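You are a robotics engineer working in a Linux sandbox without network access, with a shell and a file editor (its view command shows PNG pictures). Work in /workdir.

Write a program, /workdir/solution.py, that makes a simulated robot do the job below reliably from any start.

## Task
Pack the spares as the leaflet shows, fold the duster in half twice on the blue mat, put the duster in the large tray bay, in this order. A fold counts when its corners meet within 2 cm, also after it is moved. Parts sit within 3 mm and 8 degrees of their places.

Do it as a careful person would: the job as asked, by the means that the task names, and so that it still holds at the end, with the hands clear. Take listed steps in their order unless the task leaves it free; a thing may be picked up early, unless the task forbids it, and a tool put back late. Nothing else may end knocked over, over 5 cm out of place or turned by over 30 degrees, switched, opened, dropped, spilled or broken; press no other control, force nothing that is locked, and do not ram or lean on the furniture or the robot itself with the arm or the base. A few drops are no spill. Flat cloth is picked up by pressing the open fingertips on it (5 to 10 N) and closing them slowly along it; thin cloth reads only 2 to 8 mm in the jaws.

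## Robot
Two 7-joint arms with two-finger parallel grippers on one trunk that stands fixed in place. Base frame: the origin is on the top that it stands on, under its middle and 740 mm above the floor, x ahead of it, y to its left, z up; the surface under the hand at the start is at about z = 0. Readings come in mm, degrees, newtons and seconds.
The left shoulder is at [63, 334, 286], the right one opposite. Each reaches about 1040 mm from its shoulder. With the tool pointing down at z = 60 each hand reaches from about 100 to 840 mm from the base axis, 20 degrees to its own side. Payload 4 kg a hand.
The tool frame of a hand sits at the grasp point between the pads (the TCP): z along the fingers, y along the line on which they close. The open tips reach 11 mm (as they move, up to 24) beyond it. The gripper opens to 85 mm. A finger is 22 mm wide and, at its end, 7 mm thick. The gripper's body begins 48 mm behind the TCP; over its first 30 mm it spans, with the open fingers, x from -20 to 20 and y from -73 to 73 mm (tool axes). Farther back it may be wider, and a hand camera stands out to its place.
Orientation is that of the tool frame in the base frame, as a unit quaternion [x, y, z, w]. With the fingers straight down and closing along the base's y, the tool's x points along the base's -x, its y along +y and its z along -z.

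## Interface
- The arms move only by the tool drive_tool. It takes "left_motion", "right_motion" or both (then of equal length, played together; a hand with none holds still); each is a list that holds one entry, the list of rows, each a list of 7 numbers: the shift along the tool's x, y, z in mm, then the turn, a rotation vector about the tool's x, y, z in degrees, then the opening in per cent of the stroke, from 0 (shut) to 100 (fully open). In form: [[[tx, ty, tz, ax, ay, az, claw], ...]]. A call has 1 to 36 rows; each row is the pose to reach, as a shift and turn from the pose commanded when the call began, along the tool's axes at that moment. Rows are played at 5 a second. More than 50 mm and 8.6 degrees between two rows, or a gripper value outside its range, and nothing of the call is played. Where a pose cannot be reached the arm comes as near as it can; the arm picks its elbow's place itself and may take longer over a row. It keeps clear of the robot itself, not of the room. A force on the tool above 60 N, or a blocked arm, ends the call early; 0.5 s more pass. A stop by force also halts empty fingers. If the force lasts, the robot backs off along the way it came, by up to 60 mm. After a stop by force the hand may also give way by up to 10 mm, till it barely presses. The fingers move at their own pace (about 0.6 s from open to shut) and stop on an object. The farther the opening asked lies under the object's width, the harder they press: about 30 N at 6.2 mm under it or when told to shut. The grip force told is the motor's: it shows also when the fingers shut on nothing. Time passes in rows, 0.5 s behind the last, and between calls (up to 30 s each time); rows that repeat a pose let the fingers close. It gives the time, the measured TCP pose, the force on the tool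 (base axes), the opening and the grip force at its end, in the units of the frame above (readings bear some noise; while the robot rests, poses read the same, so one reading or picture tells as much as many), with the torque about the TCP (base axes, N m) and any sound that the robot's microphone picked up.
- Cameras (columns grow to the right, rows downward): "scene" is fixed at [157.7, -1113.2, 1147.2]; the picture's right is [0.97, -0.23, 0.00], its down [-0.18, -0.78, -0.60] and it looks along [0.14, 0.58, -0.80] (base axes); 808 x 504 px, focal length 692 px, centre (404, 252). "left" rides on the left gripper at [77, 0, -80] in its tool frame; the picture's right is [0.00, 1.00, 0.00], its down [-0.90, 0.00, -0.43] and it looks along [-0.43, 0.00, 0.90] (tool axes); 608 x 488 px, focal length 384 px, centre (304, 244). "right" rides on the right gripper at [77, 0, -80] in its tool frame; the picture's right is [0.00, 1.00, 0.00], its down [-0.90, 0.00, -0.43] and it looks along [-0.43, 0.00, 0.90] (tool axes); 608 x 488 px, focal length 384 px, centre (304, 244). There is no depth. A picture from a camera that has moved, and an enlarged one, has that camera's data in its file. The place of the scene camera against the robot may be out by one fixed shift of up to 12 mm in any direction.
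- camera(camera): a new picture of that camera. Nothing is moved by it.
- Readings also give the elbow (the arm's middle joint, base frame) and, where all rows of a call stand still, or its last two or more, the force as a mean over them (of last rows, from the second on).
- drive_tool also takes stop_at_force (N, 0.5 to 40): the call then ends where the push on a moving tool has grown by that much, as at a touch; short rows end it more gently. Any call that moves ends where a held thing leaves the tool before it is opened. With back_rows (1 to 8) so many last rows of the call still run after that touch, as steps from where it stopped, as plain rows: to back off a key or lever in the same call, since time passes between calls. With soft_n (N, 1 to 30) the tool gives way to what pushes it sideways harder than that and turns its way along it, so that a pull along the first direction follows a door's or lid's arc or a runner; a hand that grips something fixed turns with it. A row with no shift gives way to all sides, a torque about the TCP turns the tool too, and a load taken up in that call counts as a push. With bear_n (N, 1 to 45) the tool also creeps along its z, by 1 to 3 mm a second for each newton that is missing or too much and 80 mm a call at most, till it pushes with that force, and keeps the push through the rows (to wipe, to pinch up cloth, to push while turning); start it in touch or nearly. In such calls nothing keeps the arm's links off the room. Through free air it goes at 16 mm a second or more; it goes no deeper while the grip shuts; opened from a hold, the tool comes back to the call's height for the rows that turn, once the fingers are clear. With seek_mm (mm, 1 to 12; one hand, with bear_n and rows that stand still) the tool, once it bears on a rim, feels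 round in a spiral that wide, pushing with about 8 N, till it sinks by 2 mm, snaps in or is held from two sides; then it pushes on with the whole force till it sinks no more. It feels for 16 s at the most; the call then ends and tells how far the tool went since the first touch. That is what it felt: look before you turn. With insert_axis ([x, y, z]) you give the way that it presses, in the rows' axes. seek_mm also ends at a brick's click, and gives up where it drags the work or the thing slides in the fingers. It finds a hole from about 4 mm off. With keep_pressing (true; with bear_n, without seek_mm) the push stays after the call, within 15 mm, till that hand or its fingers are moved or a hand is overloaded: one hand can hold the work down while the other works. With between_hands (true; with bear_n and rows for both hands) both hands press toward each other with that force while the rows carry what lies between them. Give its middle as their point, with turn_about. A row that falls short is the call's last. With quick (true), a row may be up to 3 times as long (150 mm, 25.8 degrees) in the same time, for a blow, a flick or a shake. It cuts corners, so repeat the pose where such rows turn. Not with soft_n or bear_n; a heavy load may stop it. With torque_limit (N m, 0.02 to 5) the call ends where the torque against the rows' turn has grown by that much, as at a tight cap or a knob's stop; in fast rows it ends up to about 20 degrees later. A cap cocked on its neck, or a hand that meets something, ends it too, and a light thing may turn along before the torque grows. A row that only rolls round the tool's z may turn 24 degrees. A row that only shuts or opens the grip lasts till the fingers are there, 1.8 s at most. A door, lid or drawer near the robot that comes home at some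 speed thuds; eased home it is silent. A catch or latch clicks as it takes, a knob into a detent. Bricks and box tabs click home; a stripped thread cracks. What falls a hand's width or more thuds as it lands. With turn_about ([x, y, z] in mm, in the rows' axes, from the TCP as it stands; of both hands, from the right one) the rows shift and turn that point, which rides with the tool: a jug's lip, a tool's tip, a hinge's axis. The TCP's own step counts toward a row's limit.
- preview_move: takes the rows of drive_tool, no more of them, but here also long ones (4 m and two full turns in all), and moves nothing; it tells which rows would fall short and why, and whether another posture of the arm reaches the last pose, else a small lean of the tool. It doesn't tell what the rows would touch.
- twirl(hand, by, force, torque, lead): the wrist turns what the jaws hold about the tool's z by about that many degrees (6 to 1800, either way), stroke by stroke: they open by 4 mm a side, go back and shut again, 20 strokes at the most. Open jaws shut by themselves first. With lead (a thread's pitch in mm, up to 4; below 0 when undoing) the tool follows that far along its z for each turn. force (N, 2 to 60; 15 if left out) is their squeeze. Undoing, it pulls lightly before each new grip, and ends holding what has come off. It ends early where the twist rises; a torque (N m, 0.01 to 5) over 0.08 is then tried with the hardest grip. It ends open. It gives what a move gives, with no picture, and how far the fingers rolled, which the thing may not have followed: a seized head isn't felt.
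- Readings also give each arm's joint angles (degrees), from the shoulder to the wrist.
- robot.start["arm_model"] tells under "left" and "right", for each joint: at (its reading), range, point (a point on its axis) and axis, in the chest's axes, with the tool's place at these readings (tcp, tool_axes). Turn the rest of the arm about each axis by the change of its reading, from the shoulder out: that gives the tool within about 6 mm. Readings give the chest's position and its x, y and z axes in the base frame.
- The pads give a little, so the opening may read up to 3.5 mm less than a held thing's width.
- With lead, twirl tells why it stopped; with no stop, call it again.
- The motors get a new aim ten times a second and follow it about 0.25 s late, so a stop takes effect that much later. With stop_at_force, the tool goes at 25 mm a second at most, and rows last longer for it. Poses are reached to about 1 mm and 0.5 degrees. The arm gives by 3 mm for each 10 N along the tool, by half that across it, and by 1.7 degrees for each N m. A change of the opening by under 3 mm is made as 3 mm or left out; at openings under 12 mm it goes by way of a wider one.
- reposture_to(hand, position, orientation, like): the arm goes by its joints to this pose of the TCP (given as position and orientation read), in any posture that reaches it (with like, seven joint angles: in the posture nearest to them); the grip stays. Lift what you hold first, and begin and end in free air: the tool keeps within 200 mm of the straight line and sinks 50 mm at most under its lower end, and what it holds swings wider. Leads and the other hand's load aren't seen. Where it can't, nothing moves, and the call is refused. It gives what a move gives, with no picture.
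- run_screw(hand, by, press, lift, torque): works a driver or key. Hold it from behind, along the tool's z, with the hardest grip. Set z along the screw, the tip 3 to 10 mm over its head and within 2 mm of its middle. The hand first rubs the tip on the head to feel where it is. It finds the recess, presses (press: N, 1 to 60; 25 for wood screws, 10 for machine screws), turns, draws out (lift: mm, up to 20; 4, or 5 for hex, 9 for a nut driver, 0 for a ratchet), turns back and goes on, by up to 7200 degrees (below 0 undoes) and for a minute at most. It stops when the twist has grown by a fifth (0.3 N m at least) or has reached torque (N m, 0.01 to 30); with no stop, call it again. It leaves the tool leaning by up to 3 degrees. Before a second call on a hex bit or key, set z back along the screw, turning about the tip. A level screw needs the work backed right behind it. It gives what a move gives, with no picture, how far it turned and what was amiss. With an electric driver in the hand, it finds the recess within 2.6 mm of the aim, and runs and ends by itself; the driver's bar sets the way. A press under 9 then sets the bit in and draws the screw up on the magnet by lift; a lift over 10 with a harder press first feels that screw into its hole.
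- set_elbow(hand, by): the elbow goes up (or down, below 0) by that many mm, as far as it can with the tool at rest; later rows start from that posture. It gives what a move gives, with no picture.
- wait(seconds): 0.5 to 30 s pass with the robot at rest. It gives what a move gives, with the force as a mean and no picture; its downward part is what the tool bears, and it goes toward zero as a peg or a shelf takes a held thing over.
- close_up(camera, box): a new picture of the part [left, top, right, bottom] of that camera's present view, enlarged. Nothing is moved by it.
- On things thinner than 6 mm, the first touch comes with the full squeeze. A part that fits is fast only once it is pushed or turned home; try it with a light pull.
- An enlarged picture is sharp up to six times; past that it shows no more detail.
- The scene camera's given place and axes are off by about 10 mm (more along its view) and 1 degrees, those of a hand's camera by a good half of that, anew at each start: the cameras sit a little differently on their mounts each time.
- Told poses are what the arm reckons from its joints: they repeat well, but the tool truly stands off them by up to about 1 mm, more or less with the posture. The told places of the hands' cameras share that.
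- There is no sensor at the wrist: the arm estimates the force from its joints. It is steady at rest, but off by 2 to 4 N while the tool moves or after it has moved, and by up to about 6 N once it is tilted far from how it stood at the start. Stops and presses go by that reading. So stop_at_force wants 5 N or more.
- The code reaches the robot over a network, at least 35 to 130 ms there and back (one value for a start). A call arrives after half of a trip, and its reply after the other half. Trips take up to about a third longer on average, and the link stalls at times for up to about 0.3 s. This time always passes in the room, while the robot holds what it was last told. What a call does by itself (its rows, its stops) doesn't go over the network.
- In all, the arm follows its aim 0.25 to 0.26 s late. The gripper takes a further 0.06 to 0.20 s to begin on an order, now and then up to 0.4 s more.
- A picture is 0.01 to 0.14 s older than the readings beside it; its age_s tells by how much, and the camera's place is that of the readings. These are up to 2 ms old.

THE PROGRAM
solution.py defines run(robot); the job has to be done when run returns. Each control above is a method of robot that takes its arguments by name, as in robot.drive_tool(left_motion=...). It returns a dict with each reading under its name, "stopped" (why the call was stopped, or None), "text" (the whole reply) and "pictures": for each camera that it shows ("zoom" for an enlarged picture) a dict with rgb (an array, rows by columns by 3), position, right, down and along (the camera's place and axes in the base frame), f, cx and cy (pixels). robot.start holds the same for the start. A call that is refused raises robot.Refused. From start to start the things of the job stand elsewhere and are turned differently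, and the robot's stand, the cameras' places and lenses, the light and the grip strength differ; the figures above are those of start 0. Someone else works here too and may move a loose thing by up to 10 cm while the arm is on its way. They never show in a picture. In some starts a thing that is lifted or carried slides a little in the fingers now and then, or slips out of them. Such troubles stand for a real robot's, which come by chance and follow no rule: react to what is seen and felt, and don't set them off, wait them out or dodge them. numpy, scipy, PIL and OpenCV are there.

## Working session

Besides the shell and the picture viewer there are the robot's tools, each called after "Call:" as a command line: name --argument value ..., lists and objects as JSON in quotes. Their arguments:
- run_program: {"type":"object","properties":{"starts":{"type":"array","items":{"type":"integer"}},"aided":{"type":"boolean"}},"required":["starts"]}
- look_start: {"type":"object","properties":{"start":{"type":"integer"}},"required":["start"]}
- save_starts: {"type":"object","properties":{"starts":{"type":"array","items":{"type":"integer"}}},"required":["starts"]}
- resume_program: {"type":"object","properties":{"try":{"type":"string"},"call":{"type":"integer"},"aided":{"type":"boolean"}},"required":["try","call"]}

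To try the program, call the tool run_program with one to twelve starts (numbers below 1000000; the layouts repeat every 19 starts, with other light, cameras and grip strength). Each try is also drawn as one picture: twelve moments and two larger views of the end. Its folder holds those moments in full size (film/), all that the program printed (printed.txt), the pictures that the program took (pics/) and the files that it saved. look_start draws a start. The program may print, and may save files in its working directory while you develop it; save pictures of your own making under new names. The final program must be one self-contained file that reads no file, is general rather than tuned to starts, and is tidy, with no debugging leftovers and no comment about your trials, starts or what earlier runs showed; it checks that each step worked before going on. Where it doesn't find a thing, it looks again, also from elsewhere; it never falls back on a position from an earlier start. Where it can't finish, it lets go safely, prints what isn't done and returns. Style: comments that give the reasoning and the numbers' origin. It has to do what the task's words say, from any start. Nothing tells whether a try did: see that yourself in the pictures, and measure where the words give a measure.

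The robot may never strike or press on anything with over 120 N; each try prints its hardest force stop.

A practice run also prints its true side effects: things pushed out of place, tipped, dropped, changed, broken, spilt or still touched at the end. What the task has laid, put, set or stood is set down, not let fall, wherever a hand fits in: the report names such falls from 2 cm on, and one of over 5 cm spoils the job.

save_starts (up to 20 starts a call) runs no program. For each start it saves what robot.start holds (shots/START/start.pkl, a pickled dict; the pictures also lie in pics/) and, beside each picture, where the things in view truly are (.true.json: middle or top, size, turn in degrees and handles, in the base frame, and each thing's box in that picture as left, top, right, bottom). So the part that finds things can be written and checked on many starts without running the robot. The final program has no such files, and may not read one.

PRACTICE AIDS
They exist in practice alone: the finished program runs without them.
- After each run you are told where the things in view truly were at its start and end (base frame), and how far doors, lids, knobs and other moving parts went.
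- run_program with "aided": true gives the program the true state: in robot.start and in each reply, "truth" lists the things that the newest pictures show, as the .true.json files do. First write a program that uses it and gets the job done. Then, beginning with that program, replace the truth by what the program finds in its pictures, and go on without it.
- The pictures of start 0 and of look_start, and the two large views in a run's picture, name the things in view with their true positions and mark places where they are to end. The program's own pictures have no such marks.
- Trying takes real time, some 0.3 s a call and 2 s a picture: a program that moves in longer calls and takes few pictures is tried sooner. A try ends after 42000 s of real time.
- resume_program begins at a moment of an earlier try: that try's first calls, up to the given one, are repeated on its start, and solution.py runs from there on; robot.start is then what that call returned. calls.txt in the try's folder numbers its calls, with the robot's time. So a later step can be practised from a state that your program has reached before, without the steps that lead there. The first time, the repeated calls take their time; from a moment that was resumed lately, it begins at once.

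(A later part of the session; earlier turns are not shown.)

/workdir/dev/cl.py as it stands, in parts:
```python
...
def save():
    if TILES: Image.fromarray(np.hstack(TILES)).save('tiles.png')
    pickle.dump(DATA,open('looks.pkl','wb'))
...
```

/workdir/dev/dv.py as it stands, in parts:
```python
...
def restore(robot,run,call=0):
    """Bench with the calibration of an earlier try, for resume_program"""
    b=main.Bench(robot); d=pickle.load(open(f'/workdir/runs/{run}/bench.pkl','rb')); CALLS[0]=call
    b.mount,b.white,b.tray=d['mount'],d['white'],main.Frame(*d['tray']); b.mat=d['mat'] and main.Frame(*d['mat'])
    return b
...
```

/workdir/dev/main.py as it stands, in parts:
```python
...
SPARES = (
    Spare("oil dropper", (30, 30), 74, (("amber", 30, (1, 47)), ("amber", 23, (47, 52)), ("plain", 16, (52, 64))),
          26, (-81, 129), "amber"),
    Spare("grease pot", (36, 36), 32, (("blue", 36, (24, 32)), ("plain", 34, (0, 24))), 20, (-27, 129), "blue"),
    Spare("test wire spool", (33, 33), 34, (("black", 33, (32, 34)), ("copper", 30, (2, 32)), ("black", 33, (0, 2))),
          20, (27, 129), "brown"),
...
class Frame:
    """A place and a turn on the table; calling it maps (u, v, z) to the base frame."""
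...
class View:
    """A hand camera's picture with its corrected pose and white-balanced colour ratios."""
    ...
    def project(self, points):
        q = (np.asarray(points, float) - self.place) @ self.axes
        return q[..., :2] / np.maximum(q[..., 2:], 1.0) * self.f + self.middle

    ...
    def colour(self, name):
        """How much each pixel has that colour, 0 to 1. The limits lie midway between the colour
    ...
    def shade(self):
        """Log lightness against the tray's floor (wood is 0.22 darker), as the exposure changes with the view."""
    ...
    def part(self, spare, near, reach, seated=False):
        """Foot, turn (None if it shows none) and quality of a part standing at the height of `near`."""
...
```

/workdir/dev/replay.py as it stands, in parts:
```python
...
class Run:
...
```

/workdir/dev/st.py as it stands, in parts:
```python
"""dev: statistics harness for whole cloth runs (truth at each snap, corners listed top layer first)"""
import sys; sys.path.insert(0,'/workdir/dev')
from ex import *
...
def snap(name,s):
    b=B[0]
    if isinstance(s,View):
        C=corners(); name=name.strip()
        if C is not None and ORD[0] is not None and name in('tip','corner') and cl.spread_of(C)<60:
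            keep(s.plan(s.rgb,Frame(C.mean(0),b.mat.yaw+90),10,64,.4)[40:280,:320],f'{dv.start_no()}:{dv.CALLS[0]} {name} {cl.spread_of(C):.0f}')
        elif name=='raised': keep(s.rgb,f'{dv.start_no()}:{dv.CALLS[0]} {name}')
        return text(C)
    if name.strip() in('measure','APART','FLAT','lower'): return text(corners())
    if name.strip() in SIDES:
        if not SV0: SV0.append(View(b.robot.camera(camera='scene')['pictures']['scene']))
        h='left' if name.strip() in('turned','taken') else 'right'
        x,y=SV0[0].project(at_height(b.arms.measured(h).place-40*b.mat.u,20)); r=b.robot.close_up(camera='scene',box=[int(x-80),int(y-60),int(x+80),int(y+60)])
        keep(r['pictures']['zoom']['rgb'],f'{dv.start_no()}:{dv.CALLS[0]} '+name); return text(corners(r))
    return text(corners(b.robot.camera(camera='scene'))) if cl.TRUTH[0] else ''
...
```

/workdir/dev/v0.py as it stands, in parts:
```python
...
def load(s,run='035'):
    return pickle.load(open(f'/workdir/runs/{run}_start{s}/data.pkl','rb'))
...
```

```bash
cd /workdir
for n in 45 48 51; do echo == $n; grep -nE "spool|MISPL|TRAY|paper|!!" runs/190_start$n/log.txt | sed 's/  */ /g' | cut -d: -f2- | cut -c1-150 | head -42; done
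```

```text
== 45
[46] !! stopped in row 9 (right hand): the held thing left the tool; the commanded pose is now the measured one
[59] paper 0.11 11.59
[83] paper 0.15 3.88
[92] !! right elbow [-169.1, -682.0, 251.9]
[93] !! right elbow [-169.1, -682.0, 251.9]
[107] paper 0.16 4.35
[156] refit test wire spool [-0.2 1.5] [-0.2 0.3 0.5]
[158] test wire spool seen [-0.8 -0.5 0. ] None 0.78 yaw 135
[160] test wire spool seen [ 0.3 -0.2 0. ] None 0.75 yaw 135
[169] down test wire spool -0.4 [-2.2 -0.9 2.1]
[173] in seat test wire spool [-2.4 2.8] None 0.48
[177] in seat test wire spool [-2.6 3.4] None 0.49
[177] in seat test wire spool [-2.6 3.4] None 0.49
[185] FOUND test wire spool [ 91.9 207.8] 0.14 axis [ 0. 0. 10.] 0.43
[185] paper 0.12 0.01
[187] LAY test wire spool 3 [ 92.4 207.9] 16.14 224.52 32.96 46.96
[197] in seat test wire spool [-2. 2.7] None 0.45
[197] in seat test wire spool [-2. 2.7] None 0.45
[205] FOUND test wire spool [ 91.7 208.8] 0.65 axis [ 0. -0. 10.] 0.43
[205] paper 0.11 0.09
[207] LAY test wire spool 2.38 [ 93. 208.4] 11.64 224.52 33.41 47.41
[218] in seat test wire spool [-0.8 2.3] None 0.48
[338] in seat test wire spool [-2.2 2.6] None 0.48
[338] MISPLACED ['test wire spool']
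[342] in seat test wire spool [-0.7 2.2] None 0.5
[358] in seat test wire spool [-1.9 2.8] None 0.48
[358] MISPLACED ['test wire spool']
[362] in seat test wire spool [0.3 1.2] None 0.49
[378] in seat test wire spool [-1.7 2.8] None 0.5
[378] MISPLACED ['test wire spool']
[398] !! stopped in row 6 (right hand): the held thing left the tool; the commanded pose is now the measured one
[402] !! left hand out of reach, approached as far as the arm can: row 7 (row 7: the arm would meet the other arm; short by 4.0 mm and 0.0 degrees)
[402] !! short ('l', [17.0, 21.0, 28.0]) ('r', [16.0, 18.0, 28.0])
[457] !! right F [ 3.9 -1.8 16. ]
[537] !! right F [ 3. -5.1 11.5]
== 48
[74] refit test wire spool [-0.3 0.5] [-0. 0.5 0.5]
[76] test wire spool seen [-0.8 -0.4 0. ] None 0.92 yaw 85
[78] test wire spool seen [-0.1 -0.2 0. ] None 0.82 yaw 85
[90] down test wire spool 10.7 [-1. 0.6 -1.1]
[91] !! stopped in row 2 (right hand): it sank and bears again, or is held from two sides; the commanded pose is now the measured one the right tool w
[95] in seat test wire spool [0.1 0.9] None 0.94
[112] !! the right tool went since the first touch: [-4.6, -5.1, -0.5]
[216] in seat test wire spool [ 3.5 -2.8] None 0.95
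[216] MISPLACED ['test wire spool']
[220] in seat test wire spool [ 3.6 -2.9] None 0.96
[220] in seat test wire spool [ 3.6 -2.9] None 0.96
[232] FOUND test wire spool [ 24. 129.1] 12.61 axis [4. 0. 9.] 0.27
[232] paper 0.18 6.77
[317] !! left hand out of reach, approached as far as the arm can: row 2 (row 2: the arm would meet the other arm; short by 15.0 mm and 2.0 degrees)
[317] !! short ('l', [31.0, -195.0, -297.0])
[319] !! left hand out of reach, approached as far as the arm can: row 1 (row 1: the arm would meet the other arm; short by 45.0 mm and 5.0 degrees)
[319] !! short ('l', [58.0, -156.0, -317.0])
[357] !! stopped in row 3 (right hand): the held thing left the tool; the commanded pose is now the measured one
[460] !! left hand out of reach, approached as far as the arm can: row 1 (row 1: the arm would meet the robot's body; short by 16.0 mm and 2.0 degrees
[460] !! short ('l', [34.0, -218.0, -335.0])
[462] !! left hand out of reach, approached as far as the arm can: row 1 (row 1: the arm would meet the robot's body; short by 43.0 mm and 5.0 degrees
[462] !! short ('l', [60.0, -139.0, -355.0])
== 51
[77] refit test wire spool [0. 0.8] [-0.1 0.6 0.7]
[79] test wire spool seen [-0.1 -0.3 0. ] None 0.88 yaw 135
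[81] test wire spool seen [-0.1 -0.1 0. ] None 0.81 yaw 135
[93] down test wire spool 0.1 [-0.4 -0.2 1.7]
[97] in seat test wire spool [1.1 0.8] None 0.71
[109] !! stopped in row 10 (right hand): the held thing left the tool; the commanded pose is now the measured one
[122] paper 0.08 4.21
[149] paper 0.12 4.05
[175] paper 0.17 4.12
[295] in seat test wire spool [-2.7 4. ] None 0.47
[295] MISPLACED ['test wire spool']
[299] in seat test wire spool [-3.5 4.2] None 0.48
[299] in seat test wire spool [-3.5 4.2] None 0.48
[490] !! left F [-1.8 -1.6 12.2]
```

```bash
cd /workdir; awk '/green nozzle/{on=1} /truth/{on=0} on' runs/190_start46/log.txt | grep -v refit | sed 's/  */ /g' | cut -c1-150 | tail -75 | head -70; cat dev/src/b_see.py | sed -n 1,215p
```

```text
[183] in seat green nozzle [-5.7 7.1] None 0.45
[183] in seat green nozzle [-5.7 7.1] None 0.45
[191] FOUND green nozzle [ 172.3 -114.9] 10.1 axis [ 3. 10. -0.] 0.79
[191] paper 0.04 0.47
[191] LAY green nozzle 2.95 [177.9 -96.8] 5.97 206.17 18.41 32.41
[195] blocked 12.17
[197] width 13.6 0
[203] in seat green nozzle [-5.6 7.1] None 0.45
[203] in seat green nozzle [-5.6 7.1] None 0.45
[211] FOUND green nozzle [ 172.3 -116.5] 11.07 axis [ 3. 10. -0.] 0.79
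[211] paper 0.04 0.93
[211] LAY green nozzle 2.5 [176.8 -98.3] 6.44 46.67 18.34 33.89
[216] blocked 11.75
[218] width 12.9 0
[224] in seat green nozzle [-5.6 6.8] None 0.45
[224] in seat green nozzle [-5.6 6.8] None 0.45
[232] FOUND green nozzle [ 177.6 -118.6] 11.97 axis [-1. 10. -1.] 0.76
[232] paper 0.05 0.49
[232] LAY green nozzle 1.88 [ 175.9 -104.4] 6.88 206.94 18.42 37.87
[237] blocked 3.3
[239] width 30.4 31
[245] in seat green nozzle [-5.5 7.2] None 0.45
[245] in seat green nozzle [-5.5 7.2] None 0.45
[253] FOUND green nozzle [194.9 -97.7] 8.66 axis [-9. 3. -0.] 0.83
[253] paper 0.03 -0.79
[253] LAY green nozzle -6.13 [168.9 -86.6] 21.5 94.8 18.71 33.52
[257] width 14 0
[263] in seat green nozzle [-5.6 6.9] None 0.45
[263] in seat green nozzle [-5.6 6.9] None 0.45
[271] FOUND green nozzle [ 177.9 -115.6] 10.52 axis [-2. 10. -0.] 0.8
[271] paper 0.05 0.05
[271] LAY green nozzle 1.61 [173.1 -87.1] 5.55 53.11 18.68 32.68
[274] blocked 12.61
[276] width 14 0.1
[282] in seat green nozzle [-5.2 7. ] None 0.45
[282] in seat green nozzle [-5.2 7. ] None 0.45
[290] FOUND green nozzle [ 176.4 -116.6] 10.22 axis [-2. 10. -0.] 0.78
[290] paper 0.06 0.01
[290] LAY green nozzle 1.61 [171.8 -87.9] 5.51 52.63 18.67 32.67
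[293] blocked 11.76
[295] width 14 0.1
[301] in seat green nozzle [-5.9 6.8] None 0.45
[301] in seat green nozzle [-5.9 6.8] None 0.45
[309] FOUND green nozzle [ 177.6 -115.9] 10.33 axis [-1. 10. -0.] 0.78
[309] paper 0.04 0.05
[309] LAY green nozzle 1.25 [ 175.3 -106.5] 5.99 207.93 18.55 37.6
[315] width 30.4 27.9
[321] in seat green nozzle [-5.9 6.9] None 0.45
[321] in seat green nozzle [-5.9 6.9] None 0.45
[329] FOUND green nozzle [192.8 -98.1] 8.42 axis [-9. 4. 0.] 0.87
[329] paper 0.03 -0.63
[329] LAY green nozzle -6.49 [183.8 -95.3] 4.87 89.89 18.43 31.09
[334] blocked 41.64
[336] width 13.6 0
[342] in seat green nozzle [-5.9 6.8] None 0.45
[342] in seat green nozzle [-5.9 6.8] None 0.45
[350] FOUND green nozzle [193. -97.2] 9.06 axis [-9. 4. 0.] 0.87
[350] paper 0.04 -0.03
[350] LAY green nozzle -6.87 [180. -91.8] 5.47 131.24 18.29 30.96
[353] blocked 35.43
[355] width 12.9 0.1
[361] in seat green nozzle [-5.7 7.2] None 0.45
[361] in seat green nozzle [-5.7 7.2] None 0.45
[369] FOUND green nozzle [193.3 -96.4] 9.03 axis [-9. 4. 0.] 0.85
[369] paper 0.04 -0.01
[369] LAY green nozzle -7.19 [180.3 -91.4] 5.49 112.46 18.09 24.09
[372] blocked 34.92
[374] width 12.9 0.1
[380] in seat green nozzle [-5.4 7.1] None 0.46
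[380] in seat green nozzle [-5.4 7.1] None 0.46


# --------------------------------------------------------------------------- pictures

def soft(margin, width):
    return np.clip(0.5 + margin / width, 0, 1).astype(np.float32)


class View:
    """A hand camera's picture with its corrected pose and white-balanced colour ratios."""

    def __init__(self, picture, mount=np.zeros(6), white=np.ones(3)):
        self.rgb = np.asarray(picture["rgb"], np.float32)
        self.f = picture["f"]
        self.middle = np.array([picture["cx"], picture["cy"]]) - 0.5
        axes = np.array([picture[k] for k in ("right", "down", "along")], float).T
        self.told = np.array(picture["position"], float), Rotation.from_matrix(axes).as_matrix()
        self.set_mount(mount)
        self.set_white(white)

    def set_mount(self, mount):
        place, axes = self.told
        self.place = place + axes @ mount[:3]
        self.axes = axes @ Rotation.from_rotvec(mount[3:], degrees=True).as_matrix()

    def set_white(self, white):
        # Log ratios don't change with exposure or shade; the 6 counts tame the grain in the dark.
        logs = np.log(cv2.GaussianBlur(self.rgb, (0, 0), 0.7) / np.float32(white) + 6)
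        self.rg, self.bg = logs[..., 0] - logs[..., 1], logs[..., 2] - logs[..., 1]
        self.light = logs[..., 1]
        self.maps = {}

    def project(self, points):
        q = (np.asarray(points, float) - self.place) @ self.axes
        return q[..., :2] / np.maximum(q[..., 2:], 1.0) * self.f + self.middle

    def hit(self, pixels, z):
        """Where the rays of these pixels meet the level z."""
        n = (np.asarray(pixels, float) - self.middle) / self.f
        rays = np.concatenate([n, np.ones_like(n[..., :1])], -1) @ self.axes.T
        return self.place + rays * ((z - self.place[2]) / np.minimum(rays[..., 2:], -1e-3))

    def plan(self, image, frame, z, half, step, outside=0.0):
        """`image` redrawn as a map of the level z: index [i, j] is (u, v) = (i, j) * step - half."""
        g = np.arange(-half, half + step / 2, step)
        px = self.project(frame(g[:, None], g[None, :], z)).astype(np.float32)
        return cv2.remap(image, px[..., 0], px[..., 1], cv2.INTER_LINEAR, borderValue=outside)

    def colour(self, name):
        """How much each pixel has that colour, 0 to 1. The limits lie midway between the colour
        and what surrounds it: wood has rg 0.23 and bg -0.39, the tray 0 and 0, the mat -0.28 and 0.24."""
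        if name not in self.maps:
            rg, bg = self.rg, self.bg
            rule = {
                "red": lambda: soft(rg - 0.6, 0.4) * soft(bg + 0.55, 0.15),
                "green": lambda: soft(-0.22 - rg, 0.4) * soft(-0.18 - bg, 0.15),
                "blue": lambda: soft(bg - 0.3, 0.35),
                "yellow": lambda: soft(-0.74 - bg, 0.45) * soft(0.36 - rg, 0.1),
                "amber": lambda: soft(rg - bg - 0.95, 0.4) * soft(0.56 - rg, 0.1) * soft(rg - 0.2, 0.1),
                "brass": lambda: soft(rg - 0.11, 0.08) * soft(0.52 - rg, 0.1) * soft(-0.58 - bg, 0.25),
                "copper": lambda: soft(rg - 0.5, 0.2) * soft(-0.5 - bg, 0.3),
                "brown": lambda: soft(rg - 0.17, 0.25) * soft(-0.3 - self.shade(), 0.2),
                "black": lambda: soft(-0.9 - self.shade(), 0.35) * soft(0.3 - abs(rg), 0.15) * soft(0.4 - abs(bg), 0.2),
                # Steel and white plastic: the tray, which sets the white balance, is 0.12 bluer than they are.
                "plain": lambda: np.maximum(self.colour("bright") * soft(rg - bg - 0.01, 0.04), soft(0.5 - rg + bg, 0.15)
                                            * soft(cv2.GaussianBlur(rg - bg, (0, 0), 1.5) - 0.06, 0.06) * soft(self.shade() + 1, 0.3)),
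                "white": lambda: self.pale(0.19) * soft(self.shade() + 0.14, 0.15),
                "bright": lambda: self.pale(0.19) * soft(self.shade() - 0.1, 0.1),
                "wood": lambda: soft(0.11 - abs(rg - 0.24), 0.04) * soft(0.16 - abs(bg + 0.42), 0.06),
                "mat": lambda: soft(bg - rg - 0.1, 0.5),
                "orange": lambda: soft(rg - 0.42, 0.2) * soft(rg - bg - 0.7, 0.2),   # the duster has rg 0.6, bg -1
            }
            self.maps[name] = rule[name]()
        return self.maps[name]

    def pale(self, limit):
        return soft(limit - abs(self.bg), 0.2) * soft(limit - 0.02 - abs(self.rg), 0.1)

    def shade(self):
        """Log lightness against the tray's floor (wood is 0.22 darker), as the exposure changes with the view."""
        if "shade" not in self.maps:
            grey = (abs(self.rg) < 0.03) & (abs(self.bg) < 0.04) & (self.light > np.median(self.light) - 0.3)
            wood = self.colour("wood") > 0.5
            level = np.percentile(self.light[grey], 70) if grey.mean() > 0.08 else \
                np.median(self.light[wood]) + 0.22 if wood.mean() > 0.02 else np.median(self.light)
            self.maps["shade"] = self.light - level
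        return self.maps["shade"]

    def outline(self, centre, size, band, yaw=0.0):
        """Pixel outline of an upright cylinder (equal sizes) or box between two heights."""
        if size[0] == size[1]:
            a = np.linspace(0, 2 * np.pi, 40, endpoint=False)
            u, v = np.cos(a), np.sin(a)
        else:
            u, v = np.array([1, 1, -1, -1]), np.array([1, -1, -1, 1])
        frame = Frame(centre, yaw)
        rims = [frame(u * size[0] / 2, v * size[1] / 2, z) for z in band]
        return cv2.convexHull(self.project(np.concatenate(rims)).astype(np.float32))[:, 0]

    def match(self, likeness, shape, centre, z, reach):
        """Slide a silhouette over a colour map. `shape(paint, centre)` gives its inside and the part
        that may have any colour. Returns the best centre and the contrast to the fringe (1 is perfect)."""
        centre, quality = at_height(centre, z), 0.0
        for _ in range(2):
            px = self.project(centre)
            scale = self.f / max((centre - self.place) @ self.axes[:, 2], 40.0)
            half, slide = int(44 * scale) + 4, int(reach * scale) + 2
            corner = np.round(px).astype(int) - half
            if not (0 <= px[0] < likeness.shape[1] and 0 <= px[1] < likeness.shape[0]):
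                return centre, 0.0

            def paint(polygon):
                fine = np.zeros((8 * half + 4, 8 * half + 4), np.uint8)
                cv2.fillConvexPoly(fine, np.round(((polygon - corner + 0.5) * 4 - 0.5) * 16).astype(np.int32), 1, shift=4)
                return fine

            inside, free = shape(paint, centre)
            fringe = (cv2.distanceTransform(1 - inside, cv2.DIST_L2, 3) < max(10 * scale, 8)) & (inside == 0)
            inside, fringe = (np.float32(m & (free == 0)) for m in (inside > 0, fringe))
            kernel = inside / max(inside.sum(), 1) - fringe / max(fringe.sum(), 1)
            kernel = 16 * cv2.resize(kernel, (2 * half + 1,) * 2, interpolation=cv2.INTER_AREA)
            pad = half + slide + 1
            x, y = corner - slide + pad
            window = np.pad(likeness, pad)[y:y + 2 * (half + slide) + 1, x:x + 2 * (half + slide) + 1]
            score = cv2.matchTemplate(window, kernel, cv2.TM_CCORR)
            smooth = cv2.GaussianBlur(score, (0, 0), 0.8)
            i, j = np.array(np.unravel_index(smooth[1:-1, 1:-1].argmax(), (2 * slide - 1,) * 2)) + 1
            vertex = [0.5 * (a - c) / min(a - 2 * b + c, -1e-6) for a, b, c in (smooth[i, j - 1:j + 2], smooth[i - 1:i + 2, j])]
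            centre = self.hit(px + np.array([j, i]) - slide + np.clip(vertex, -1, 1), z)
            quality, reach = float(score[i, j]), 2.0
        return centre, quality

    def holder(self, spare, tray, reach):
        """Centre and quality of the empty holder of a part."""
        inner = np.array(spare.size) + 2 * spare.play
        # Of the white frame only the top is lighter than the floor.
        band = (RING_TOP, RING_TOP) if spare.boxy else (TRAY_FLOOR, RING_TOP)

        def shape(paint, c):
            low, high = (paint(self.outline(c, inner, [z], tray.yaw)) for z in band)
            return paint(self.outline(c, inner + 2 * RING_WALL, band, tray.yaw)) - (low & high), 0 * low

        # On the grey floor half of a ring's own tint is enough to tell it.
        tint = {"amber": -0.45 - self.bg, "yellow": -0.55 - self.bg, "red": self.rg - 0.5}
        likeness = soft(tint[spare.holder], 0.5) if spare.holder in tint else self.colour(spare.holder)
        return self.match(likeness, shape, tray(*spare.seat), np.mean(band), reach)

    def part(self, spare, near, reach, seated=False):
        """Foot, turn (None if it shows none) and quality of a part standing at the height of `near`."""
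        floor = near[2]
        band = floor + np.array((spare.height,) * 2 if spare.boxy else spare.band)
        likeness = self.colour("white" if spare.boxy else spare.colour)
        # Cap, tip or label cover a part of the colour: (width, heights) of what to leave out.
        cover = {"amber": (18, (47, 62)), "blue": (27, (32,)), "black": (1, (34,)), "plain": (12, (32,))}
        width, heights = cover.get(spare.colour, (9, (31, 38)))

        def fit(centre, yaw, reach):
            def shape(paint, c):
                inside = paint(self.outline(c, spare.size, band, yaw))
                free = paint(self.outline(c, (width, width), np.array(heights) + floor))
                if seated:   # the holder has the part's colour, so leave it out too
                    outer = np.array(spare.size) + 2 * (spare.play + RING_WALL + 1)
                    free |= paint(self.outline(c, outer, (floor, RING_TOP), yaw)) & (1 - inside)
                return inside, free
            return self.match(likeness, shape, centre, band.mean(), reach)

        if spare.boxy:
            # Its sides are white too, but lie in half shade: keep what is nearly as light as the top.
            plan = self.plan(np.where(likeness > 0.5, self.light, 0).astype(np.float32), Frame(near, 0), band[1], 20, 1)
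            top = np.percentile(plan[plan > 0], 85) if (plan > 0).any() else 0.0
            likeness = likeness * soft(self.light - top + 0.09, 0.08)
            yaw = self.grain(likeness, near, band[1], 24 + min(reach, 6))
            centre, _ = fit(near, yaw, reach)
            yaw = self.grain(likeness, centre, band[1], 24)
            centre, quality = fit(centre, yaw, 2)
        else:
            centre, quality = fit(near, 0.0, reach)
            yaw = self.grain(soft(0.3 - self.bg, 0.4), centre, band[1], 16) if spare.colour == "blue" else None
        return at_height(centre, floor), yaw, quality

    def printed(self, centre):
        """Whether the white face with this centre bears letters."""
        face = self.plan(self.light, Frame(centre, 0), centre[2], 6, 0.5)
        return np.ptp(np.percentile(face, (10, 90))) > 0.15

    def grain(self, likeness, centre, z, radius):
        """Direction of the long side of the oblong patch (a label, a box's top) round `centre`."""
        patch = self.plan(likeness, Frame(centre, 0), z, radius, 0.25)
        g = np.linspace(-radius, radius, len(patch))
        mask = np.uint8((patch > 0.5) & (np.hypot(g[:, None], g[None, :]) < radius))
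        mask = cv2.morphologyEx(mask, cv2.MORPH_CLOSE, np.ones((7, 7), np.uint8))
        blobs = cv2.findContours(mask, cv2.RETR_EXTERNAL, cv2.CHAIN_APPROX_SIMPLE)[0]
        if not blobs:
            return 0.0
        m = cv2.moments(cv2.convexHull(max(blobs, key=cv2.contourArea)))
        return np.degrees(0.5 * np.arctan2(2 * m["mu11"], m["mu02"] - m["mu20"]))

    def spots(self, colour):
        """Pixels of each patch of a colour that isn't far too large or small for a part."""
        labels, _ = ndimage.label(ndimage.binary_opening(self.colour(colour) > 0.5, np.ones((4, 4))))
        for k, box in enumerate(ndimage.find_objects(labels), 1):
            pixels = np.argwhere(labels[box] == k)[:, ::-1] + (box[1].start, box[0].start)
            centre = self.hit(pixels.mean(axis=0), 20)
            area = len(pixels) * ((centre - self.place) @ self.axes[:, 2] / self.f) ** 2
            if 50 < area < 5000 and np.linalg.norm(centre - self.place) < 900:
                yield pixels

    def tray(self):
        """The tray's frame, from the pattern of its bright rings; None if they don't show."""
        middle, half, step = self.hit(self.middle, RING_TOP), 400, 2.0
        frame, maps = Frame(middle, 0), []
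        g = np.hypot(*np.mgrid[-16:17, -16:17]) * step
        for spare in RINGED:
            r = spare.size[0] / 2 + spare.play + RING_WALL / 2
            on, off = np.float32(abs(g - r) < 3), np.float32(abs(g - r - 9) < 2)
```

```bash
cd /workdir; ls runs/190_start45/pics | head -5; ls runs/190_start45/pics | wc -l; sed -n 170,176p runs/190_start45/calls.txt | cut -c1-200; ls runs/190_start45/; sed -n 215,315p dev/src/b_see.py; grep -E "green nozzle|MOVED|survey" runs/190_start46/log.txt | head -24 | sed 's/  */ /g' | cut -c1-260
```

```text
000_left.json
000_left.png
000_right.json
000_right.png
000_scene.json
324
170 232.6 s drive_tool
171 234.1 s drive_tool
172 234.9 s drive_tool
173 235.0 s camera
174 235.8 s drive_tool
175 235.9 s camera
176 236.8 s drive_tool
bench.pkl
calls.txt
film
film.png
joints.txt
log.txt
looks.pkl
ord.pkl
pics
printed.txt
shots.png
solution.py
tiles.png
            on, off = np.float32(abs(g - r) < 3), np.float32(abs(g - r - 9) < 2)
            plan = self.plan(self.colour(spare.holder), frame, 12, half, step)
            maps.append(cv2.dilate(cv2.filter2D(plan, -1, on / on.sum() - off / off.sum()), np.ones((3, 3))))
        best = (0.0, None)
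        for yaw in range(-180, 180, 2):
            offsets = [Frame((0, 0), yaw)(s.seat[0], s.seat[1] - 97)[:2] / step for s in RINGED]
            score = sum(np.roll(m, -np.round(o).astype(int), (0, 1)) for m, o in zip(maps, offsets))
            if score.max() > best[0]:
                rows = frame(*(np.array(np.unravel_index(score.argmax(), score.shape)) * step - half))
                best = (score.max(), Frame(rows - 97 * heading(yaw + 90), yaw))
        return best[1] if best[0] > 1.0 else None   # at least two or three rings agree

    def mat(self):
        """The mat's frame, to within a quarter turn, from where blue ends in a square; None if it doesn't show."""
        frame, half, step = Frame(self.hit(self.middle, MAT_TOP), 0), 500, 5.0
        blue = self.plan(self.colour("mat"), frame, MAT_TOP, half, step)
        best = (0.0, None)
        for yaw in range(0, 90, 2):
            beyond = abs(Frame((0, 0), yaw).local(np.dstack(np.mgrid[-62:63, -62:63] * step))).max(axis=2) - MAT_HALF
            on, off = (np.float32(abs(beyond - side) < 12) for side in (-12, 12))
            score = cv2.filter2D(blue, -1, on / on.sum() - off / off.sum(), borderType=cv2.BORDER_CONSTANT)
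            if score.max() > best[0]:
                best = (score.max(), Frame(frame(*(np.array(np.unravel_index(score.argmax(), score.shape)) * step - half)), yaw))
        return best[1] if best[0] > 0.35 else None   # more than one side agrees

    def mat_edge(self, side, reach):
        """Pixels of the mat's edge that the frame `side` points at, wherever wood adjoins it."""
        along, out = np.meshgrid(np.arange(-180, 181, 15), np.arange(-reach, reach + 0.1, 0.5), indexing="ij")
        px = self.project(side(MAT_HALF + out, along, MAT_TOP)).astype(np.float32)
        blue, wood, red = (cv2.remap(image, px[..., 0], px[..., 1], cv2.INTER_LINEAR)
                           for image in (self.colour("mat"), self.colour("wood"), self.rgb[..., 0].copy()))
        clear = (blue[:, :3].mean(axis=1) > 0.8) & (wood[:, -3:].mean(axis=1) > 0.4)
        rise = np.maximum(np.gradient(red, axis=1), 0) ** 3 + 1e-9
        return self.project(side(MAT_HALF + (rise * out).sum(axis=1) / rise.sum(axis=1), along[:, 0], MAT_TOP))[clear]


def fit_mount(views, misses, frame, mount):
    """Bundle adjustment: the camera's error on its mount and a thing's frame that together explain
    where it showed. `misses(frame)` gives what is left unexplained, in pixels."""
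    def residuals(x):
        for view in views:
            view.set_mount(x[:6])
        # Weak priors: a mount is out by about 6 mm (more along the view) and 0.6 degrees; marks are read to 0.3 px.
        return np.concatenate(misses(Frame(x[6:8], x[8])) + [0.3 * x[:6] / (6, 6, 15, 0.6, 0.6, 0.6)])

    x = least_squares(residuals, np.r_[mount, frame.centre[:2], frame.yaw], method="lm").x
    x = least_squares(residuals, x, loss="soft_l1", f_scale=0.4).x
    return x[:6], Frame(x[6:8], x[8]), float(np.median(np.abs(residuals(x)[:-6])))


def fit_pose(spare, views, known, colour, seeds, floor, rounds=9, crowd=1500):
    """Foot, rotation and quality (0 to 1) of a part that may lie any way: a crowd of guesses, each
    with its stretch of that `colour` at one of `seeds`, is bred toward the pose whose surface best covers
    its colours in all views. `known(view)` masks what else may have those colours."""
    rng = np.random.default_rng(0)
    proofs = []
    for view in views:
        proof = np.array([2 * view.colour(band[0]) - 1 for band in spare.bands])
        proofs.append(np.pad(np.where(known(view) & (proof > 0), 0.2 * proof, proof), ((0, 0), (1, 1), (1, 1))))
    pivot = spare.skin[spare.colours == colour, 2].mean() * UP
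    telling = (spare.colours == spare.colour) | (spare.colours == "copper")

    def rate(places, turns):
        matrices = turns.as_matrix().transpose(0, 2, 1)
        points, normals = places[:, None] + (spare.skin - pivot) @ matrices, spare.normals @ matrices
        agreed = matched = shown = 0.0
        for view, proof in zip(views, proofs):
            ray = view.place - places
            facing = np.maximum(normals @ (ray / np.linalg.norm(ray, axis=1, keepdims=True))[..., None], 0)[..., 0]
            px = np.clip(np.round(view.project(points)).astype(int) + 1, 0, np.array(proof.shape[:0:-1]) - 1)
            votes = facing * proof[spare.paint, px[..., 1], px[..., 0]]
            agreed += votes.sum(axis=1) / len(views)
            matched += np.maximum(votes, 0) @ telling
            shown += facing @ telling
        # It can't reach into the floor under it, and of two poses that look alike it is in the lower, resting one.
        sunk = np.maximum(floor - points[..., 2].min(axis=1), 0)
        upward = abs(matrices[:, :, 2])
        resting = upward.max(axis=1) if spare.boxy else np.maximum(upward[:, 2], np.hypot(upward[:, 0], upward[:, 1]))
        merit = agreed - 2 * sunk - 0.15 * points[..., 2].mean(axis=1) + 5 * resting ** 60
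        return merit, matched / (shown + 1)

    places = seeds[rng.integers(len(seeds), size=crowd)]
    # Two thirds of the guesses begin standing or lying flat, the rest anyhow.
    tilts = np.c_[rng.uniform(0, 360, crowd), 90 * rng.integers(3, size=crowd), 90 * rng.integers(2, size=crowd)]
    tilts[::3, 1:] = rng.uniform(0, 180, tilts[::3, 1:].shape)
    turns = Rotation.from_euler("ZYZ", tilts, degrees=True)
    for k in range(rounds):
        merit, quality = rate(places, turns)
        # Fewer and fewer parents, so that a pose and its reverse both get their chance.
        best = np.argsort(-merit)[:max(4, crowd // 8 >> k)]
        result = places[best[0]] - turns[best[0]].apply(pivot), turns[best[0]], float(quality[best[0]])
        parents = best[np.arange(crowd) % len(best)]
        spread = 0.75 ** k * rng.normal(size=(2, crowd, 3)) * rng.random((2, crowd, 1))
        spread[1, rng.random(crowd) < 0.5, :2] = 0   # half of the children only swivel
        spread[:, :len(best)] = 0
        places = places[parents] + 7 * spread[0]
        turns = Rotation.from_rotvec(35 * spread[1], degrees=True) * turns[parents]
    return result
[30] survey {'oil dr': [643.0, -579.0], 'grease': [456.0, -700.0], 'test w': [552.0, -527.0], 'fuse p': [459.0, -602.0], 'spare ': [597.0, -472.0], 'green ': [533.0, -613.0], 'yellow': [430.0, -642.0], 'red no': [524.0, -565.0]}
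[169] refit green nozzle [-0.3 0.9] []
[171] green nozzle seen [-0.3 0.9 0. ] None 0.8 yaw 134
[173] green nozzle seen [-0.1 0.1 0. ] None 0.85 yaw 134
[178] LOST green nozzle [200. -16.]
[181] refit green nozzle [-0.1 0.2] []
[183] in seat green nozzle [-5.7 7.1] None 0.45
[183] in seat green nozzle [-5.7 7.1] None 0.45
[191] FOUND green nozzle [ 172.3 -114.9] 10.1 axis [ 3. 10. -0.] 0.79
[191] LAY green nozzle 2.95 [177.9 -96.8] 5.97 206.17 18.41 32.41
[201] refit green nozzle [ 0. -0.1] []
[203] in seat green nozzle [-5.6 7.1] None 0.45
[203] in seat green nozzle [-5.6 7.1] None 0.45
[211] FOUND green nozzle [ 172.3 -116.5] 11.07 axis [ 3. 10. -0.] 0.79
[211] LAY green nozzle 2.5 [176.8 -98.3] 6.44 46.67 18.34 33.89
[222] refit green nozzle [0. 0.] []
[224] in seat green nozzle [-5.6 6.8] None 0.45
[224] in seat green nozzle [-5.6 6.8] None 0.45
[232] FOUND green nozzle [ 177.6 -118.6] 11.97 axis [-1. 10. -1.] 0.76
[232] LAY green nozzle 1.88 [ 175.9 -104.4] 6.88 206.94 18.42 37.87
[243] refit green nozzle [ 0.2 -0.1] []
[245] in seat green nozzle [-5.5 7.2] None 0.45
[245] in seat green nozzle [-5.5 7.2] None 0.45
[253] FOUND green nozzle [194.9 -97.7] 8.66 axis [-9. 3. -0.] 0.83
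```

```bash
cd /workdir; cat > dev/pv.py <<'E'
"""dev: load the right-hand picture of a call as a calibrated View"""
import sys,glob,json,pickle,re; sys.path.insert(0,'/workdir/dev')
import numpy as np, cv2
from PIL import Image
import main; from main import *
def camcalls(run):
    return [int(l.split()[0]) for l in open(f'/workdir/runs/{run}/calls.txt') if l.split()[-1] in('camera','close_up')]
def view(run,call):
    k=camcalls(run).index(call)+1; f=glob.glob(f'/workdir/runs/{run}/pics/{k:03d}_*.png')[0]; hand=re.search(r'_(\w+)\.png',f.split('/')[-1]).group(1)
    p=json.load(open(f[:-3]+'json')); p['rgb']=np.array(Image.open(f).convert('RGB')); d=pickle.load(open(f'/workdir/runs/{run}/bench.pkl','rb'))
    return View(p,d['mount'].get(hand,np.zeros(6)),d['white'].get(hand,np.ones(3))),Frame(*d['tray']),Frame(*d['mat'])
E
cat runs/190_start45/pics/020_*.json | head -30 | tr -d '\n '; echo; cat > tmp/a.py <<'E'
import sys; sys.path.insert(0,'dev')
from pv import *
sp=SPARES[2]; rows=[]
for run,call in (('190_start45',173),('190_start51',97),('190_start51',299),('190_start48',95),('190_start48',220)):
    v,tray,_=view(run,call); x,y=v.project(tray(*sp.seat,20)).astype(int); c=lambda im:cv2.resize(im[y-60:y+60,x-60:x+60].astype(np.uint8),(240,240),interpolation=cv2.INTER_CUBIC)
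    rows.append(np.vstack([c(v.rgb),c(np.dstack([v.colour('black')*255]*3)),c(np.dstack([np.clip(-v.shade()*120,0,255)]*3))]))
    x,y=v.project(tray(*sp.seat,38)).astype(int); print(run,call,v.shade()[y-8:y+8,x-18:x-8].mean(),v.rg[y-8:y+8,x-18:x-8].mean(),v.bg[y-8:y+8,x-18:x-8].mean(),v.part(sp,tray(*sp.seat,4),8,True))
Image.fromarray(np.hstack(rows)).save('tmp/m.png')
E
python3 tmp/a.py
```

```text
cat: 'runs/190_start45/pics/020_*.json': No such file or directory
Traceback (most recent call last):
  File "/workdir/tmp/a.py", line 5, in <module>
    v,tray,_=view(run,call); x,y=v.project(tray(*sp.seat,20)).astype(int); c=lambda im:cv2.resize(im[y-60:y+60,x-60:x+60].astype(np.uint8),(240,240),interpolation=cv2.INTER_CUBIC)
             ~~~~^^^^^^^^^^
  File "/workdir/dev/pv.py", line 9, in view
    k=camcalls(run).index(call)+1; f=glob.glob(f'/workdir/runs/{run}/pics/{k:03d}_*.png')[0]; hand=re.search(r'_(\w+)\.png',f.split('/')[-1]).group(1)
                                     ~~~~~~~~~~~~~~~~~~~~~~~~~~~~~~~~~~~~~~~~~~~~~~~~~~~~^^^
IndexError: list index out of range
```

View /workdir/tmp/m.png

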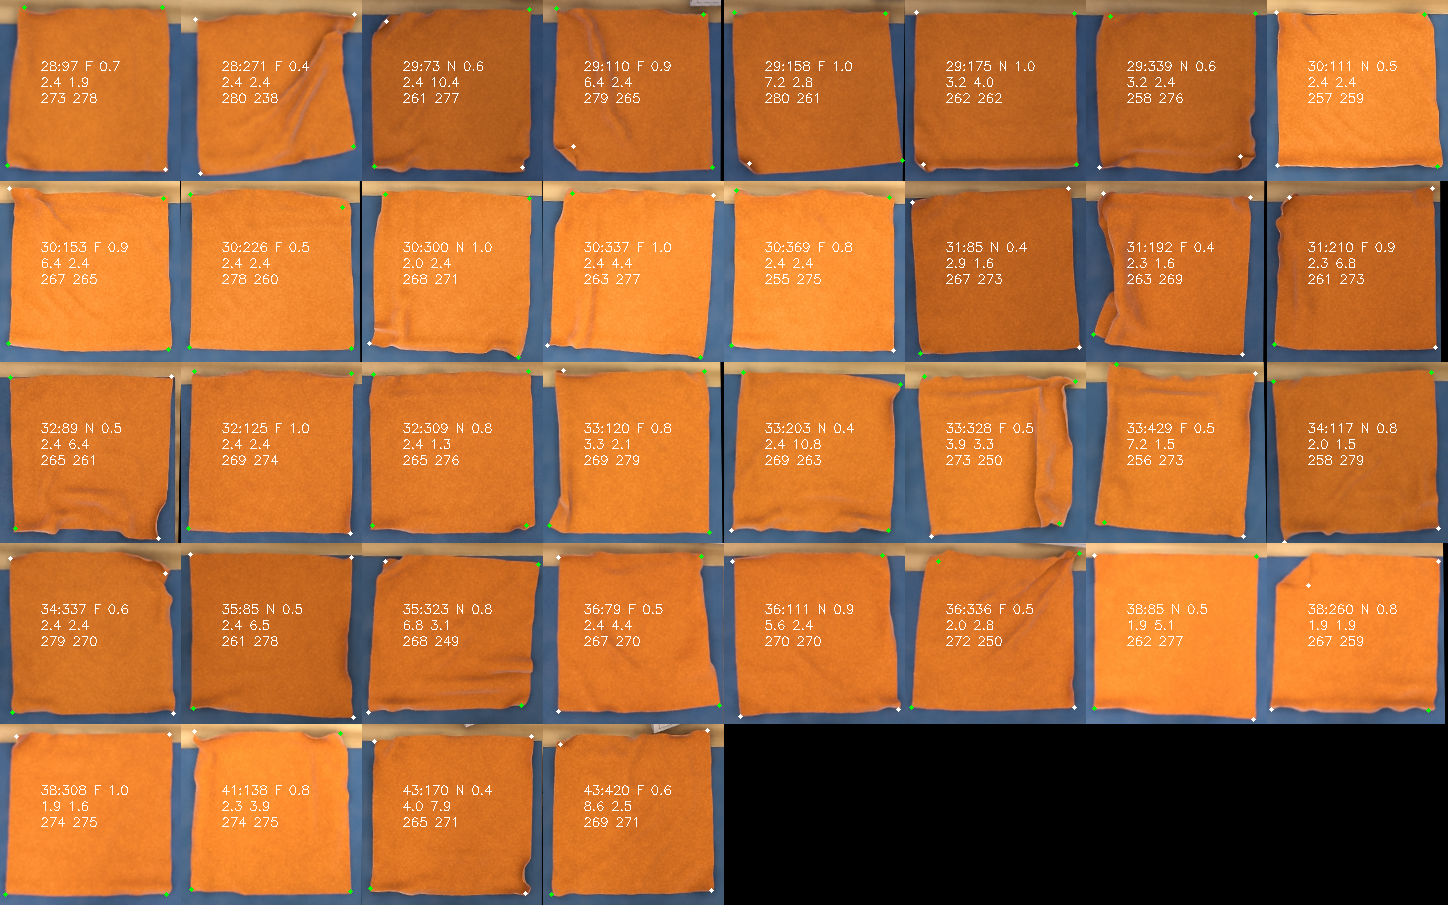

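```bash
cd /workdir; ls runs/190_start45/pics | grep png | sed -n '1,14p' | tr '\n' ' '; grep -E "camera|close" runs/190_start45/calls.txt | head -12 | cut -d' ' -f1 | tr '\n' ' '; cat dev/replay.py | head -20
```

```text
000_left.png 000_right.png 000_scene.png 005_right.png 008_right.png 010_right.png 013_right.png 015_right.png 018_right.png 022_left.png 024_left.png 026_left.png 029_left.png 031_left.png 4 6 8 10 12 14 17 19 21 23 25 27 import sys,glob,json,os,re,pickle; sys.path.insert(0,'/workdir/dev')
import numpy as np, cv2, main
from main import *
from PIL import Image
np.set_printoptions(precision=1,suppress=True,linewidth=170)
def pic(f):
    d=json.load(open(f[:-4]+'.json')); d=d.get('camera',d) if isinstance(d.get('camera'),dict) else d
    d['rgb']=np.array(Image.open(f).convert('RGB')); return d
class Run:
    def __init__(s,name):
        s.dir='/workdir/runs/'+name; s.files=sorted(glob.glob(s.dir+'/pics/*.png'),key=lambda f:int(os.path.basename(f).split('_')[0]))
        s.files=[f for f in s.files if '/000_' not in f]
        b=s.b=Bench.__new__(Bench); b.mount={h:np.zeros(6) for h in HANDS}; b.white={h:np.ones(3) for h in HANDS}
        if os.path.exists(s.dir+'/bench.pkl'):
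            d=pickle.load(open(s.dir+'/bench.pkl','rb')); b.mount,b.white=d['mount'],d['white']; b.tray=Frame(*d['tray']); b.mat=d.get('mat') and Frame(*d['mat'])
        else:
            it=iter(s.files); b.look=lambda hand,pose=None: View(pic(next(it)),b.mount[hand],b.white[hand]); b.park=lambda h:None
            b.get_bearings()
        s.nums=[int(l.split()[0]) for l in open(s.dir+'/calls.txt') if 'camera' in l or 'close_up' in l][-len(s.files):]
    def view(s,n):
```

```bash
cd /workdir; rm dev/pv.py; sed -n 20,30p dev/replay.py; cat > tmp/a.py <<'E'
import sys; sys.path.insert(0,'dev')
from replay import *
sp=SPARES[2]; rows=[]
for run,call in (('190_start45',173),('190_start51',97),('190_start51',299),('190_start48',95),('190_start48',220)):
    R=Run(run); v=R.view(call); tray=R.b.tray; x,y=v.project(tray(*sp.seat,20)).astype(int); c=lambda im:cv2.resize(im[y-60:y+60,x-60:x+60].astype(np.uint8),(240,240),interpolation=cv2.INTER_CUBIC)
    rows.append(np.vstack([c(v.rgb),c(np.dstack([v.colour('black')*255]*3))]))
    x,y=v.project(tray(*sp.seat,38)).astype(int); print(run,call,v.part(sp,tray(*sp.seat,4),8,True)[2],'\n',v.shade()[y-40:y+48:4,x-8],'\n',10*v.rg[y-40:y+48:4,x-8])
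Image.fromarray(np.hstack(rows)).save('tmp/m.png')
E
python3 tmp/a.py
```

```text
    def view(s,n):
        f=[f for k,f in zip(s.nums,s.files) if k<=n and f[-8:] in ("left.png","ight.png")][-1]; h='left' if 'left' in f[-9:] else 'right'
        return View(pic(f),s.b.mount[h],s.b.white[h])
def sheet(ims,cols,out='/workdir/tmp/m.png',size=None):
    ims=[np.clip(i,0,255).astype(np.uint8) for i in ims]; ims=[np.dstack([i]*3) if i.ndim==2 else i for i in ims]
    size=size or ims[0].shape[1::-1]; ims=[cv2.resize(i,size,interpolation=cv2.INTER_AREA) for i in ims]
    while len(ims)%cols: ims.append(0*ims[0])
    Image.fromarray(np.vstack([np.hstack(ims[i:i+cols]) for i in range(0,len(ims),cols)])).save(out)
190_start45 173 0.47906064987182617 
 [-1.  -1.6 -1.4 -1.2 -1.  -1.  -0.9 -0.9 -0.9 -1.  -1.  -1.  -1.  -1.  -1.  -1.  -0.9 -1.4 -1.3 -1.2 -0.5 -0.4] 
 [ 3.6  5.4  6.4  5.3  0.5  0.5  0.6  0.5  0.5  0.5  0.6  0.5  0.5  0.6  0.5  0.5  0.3 -0.9 -1.3 -2.9  0.5  0.6]
190_start51 97 0.709715723991394 
 [-1.2 -2.  -1.4 -1.3 -1.1 -1.1 -1.1 -1.  -1.  -1.1 -1.1 -1.1 -1.1 -1.1 -1.1 -1.1 -1.1 -1.2 -1.4 -1.3 -1.  -0.6] 
 [ 3.8  8.   7.   2.4  0.5  0.4  0.4  0.5  0.5  0.5  0.6  0.4  0.5  0.5  0.7  0.5  0.5 -0.2 -0.9 -2.2 -1.   0.8]
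190_start51 299 0.48128649592399597 
 [-1.2 -2.2 -1.3 -1.4 -1.  -1.  -1.  -1.  -0.9 -0.9 -1.  -1.  -1.  -1.  -1.  -1.  -1.  -1.2 -1.5 -1.4 -1.1 -0.6] 
 [ 3.5  7.8  6.8  4.8  0.8  0.6  0.5  0.5  0.5  0.6  0.5  0.8  0.7  0.6  0.7  0.6  0.6 -0.  -0.8 -2.2 -1.3  0.7]
190_start48 95 0.9144383072853088 
 [-1.3 -1.3 -1.3 -1.3 -1.3 -1.3 -1.3 -1.3 -1.3 -1.3 -1.3 -1.3 -1.3 -1.3 -1.3 -1.3 -0.7 -1.4 -1.4 -1.3 -1.1 -0.5] 
 [ 0.5  0.4  0.5  0.4  0.5  0.4  0.4  0.5  0.3  0.3  0.5  0.4  0.4  0.4  0.4  0.3 -0.1 -1.3 -1.3 -3.2 -1.4  0.5]
190_start48 220 0.9625467658042908 
 [-1.2 -1.2 -1.2 -1.2 -1.2 -1.2 -1.3 -1.3 -1.3 -1.3 -1.3 -1.3 -1.3 -1.3 -1.3 -0.6 -0.7 -1.2 -1.5 -1.4 -1.2 -0.5] 
 [ 0.3  0.5  0.5  0.3  0.5  0.4  0.4  0.3  0.4  0.4  0.5  0.3  0.5  0.4  0.4  0.1  0.  -0.5 -1.4 -1.9 -2.7  0.6]
```

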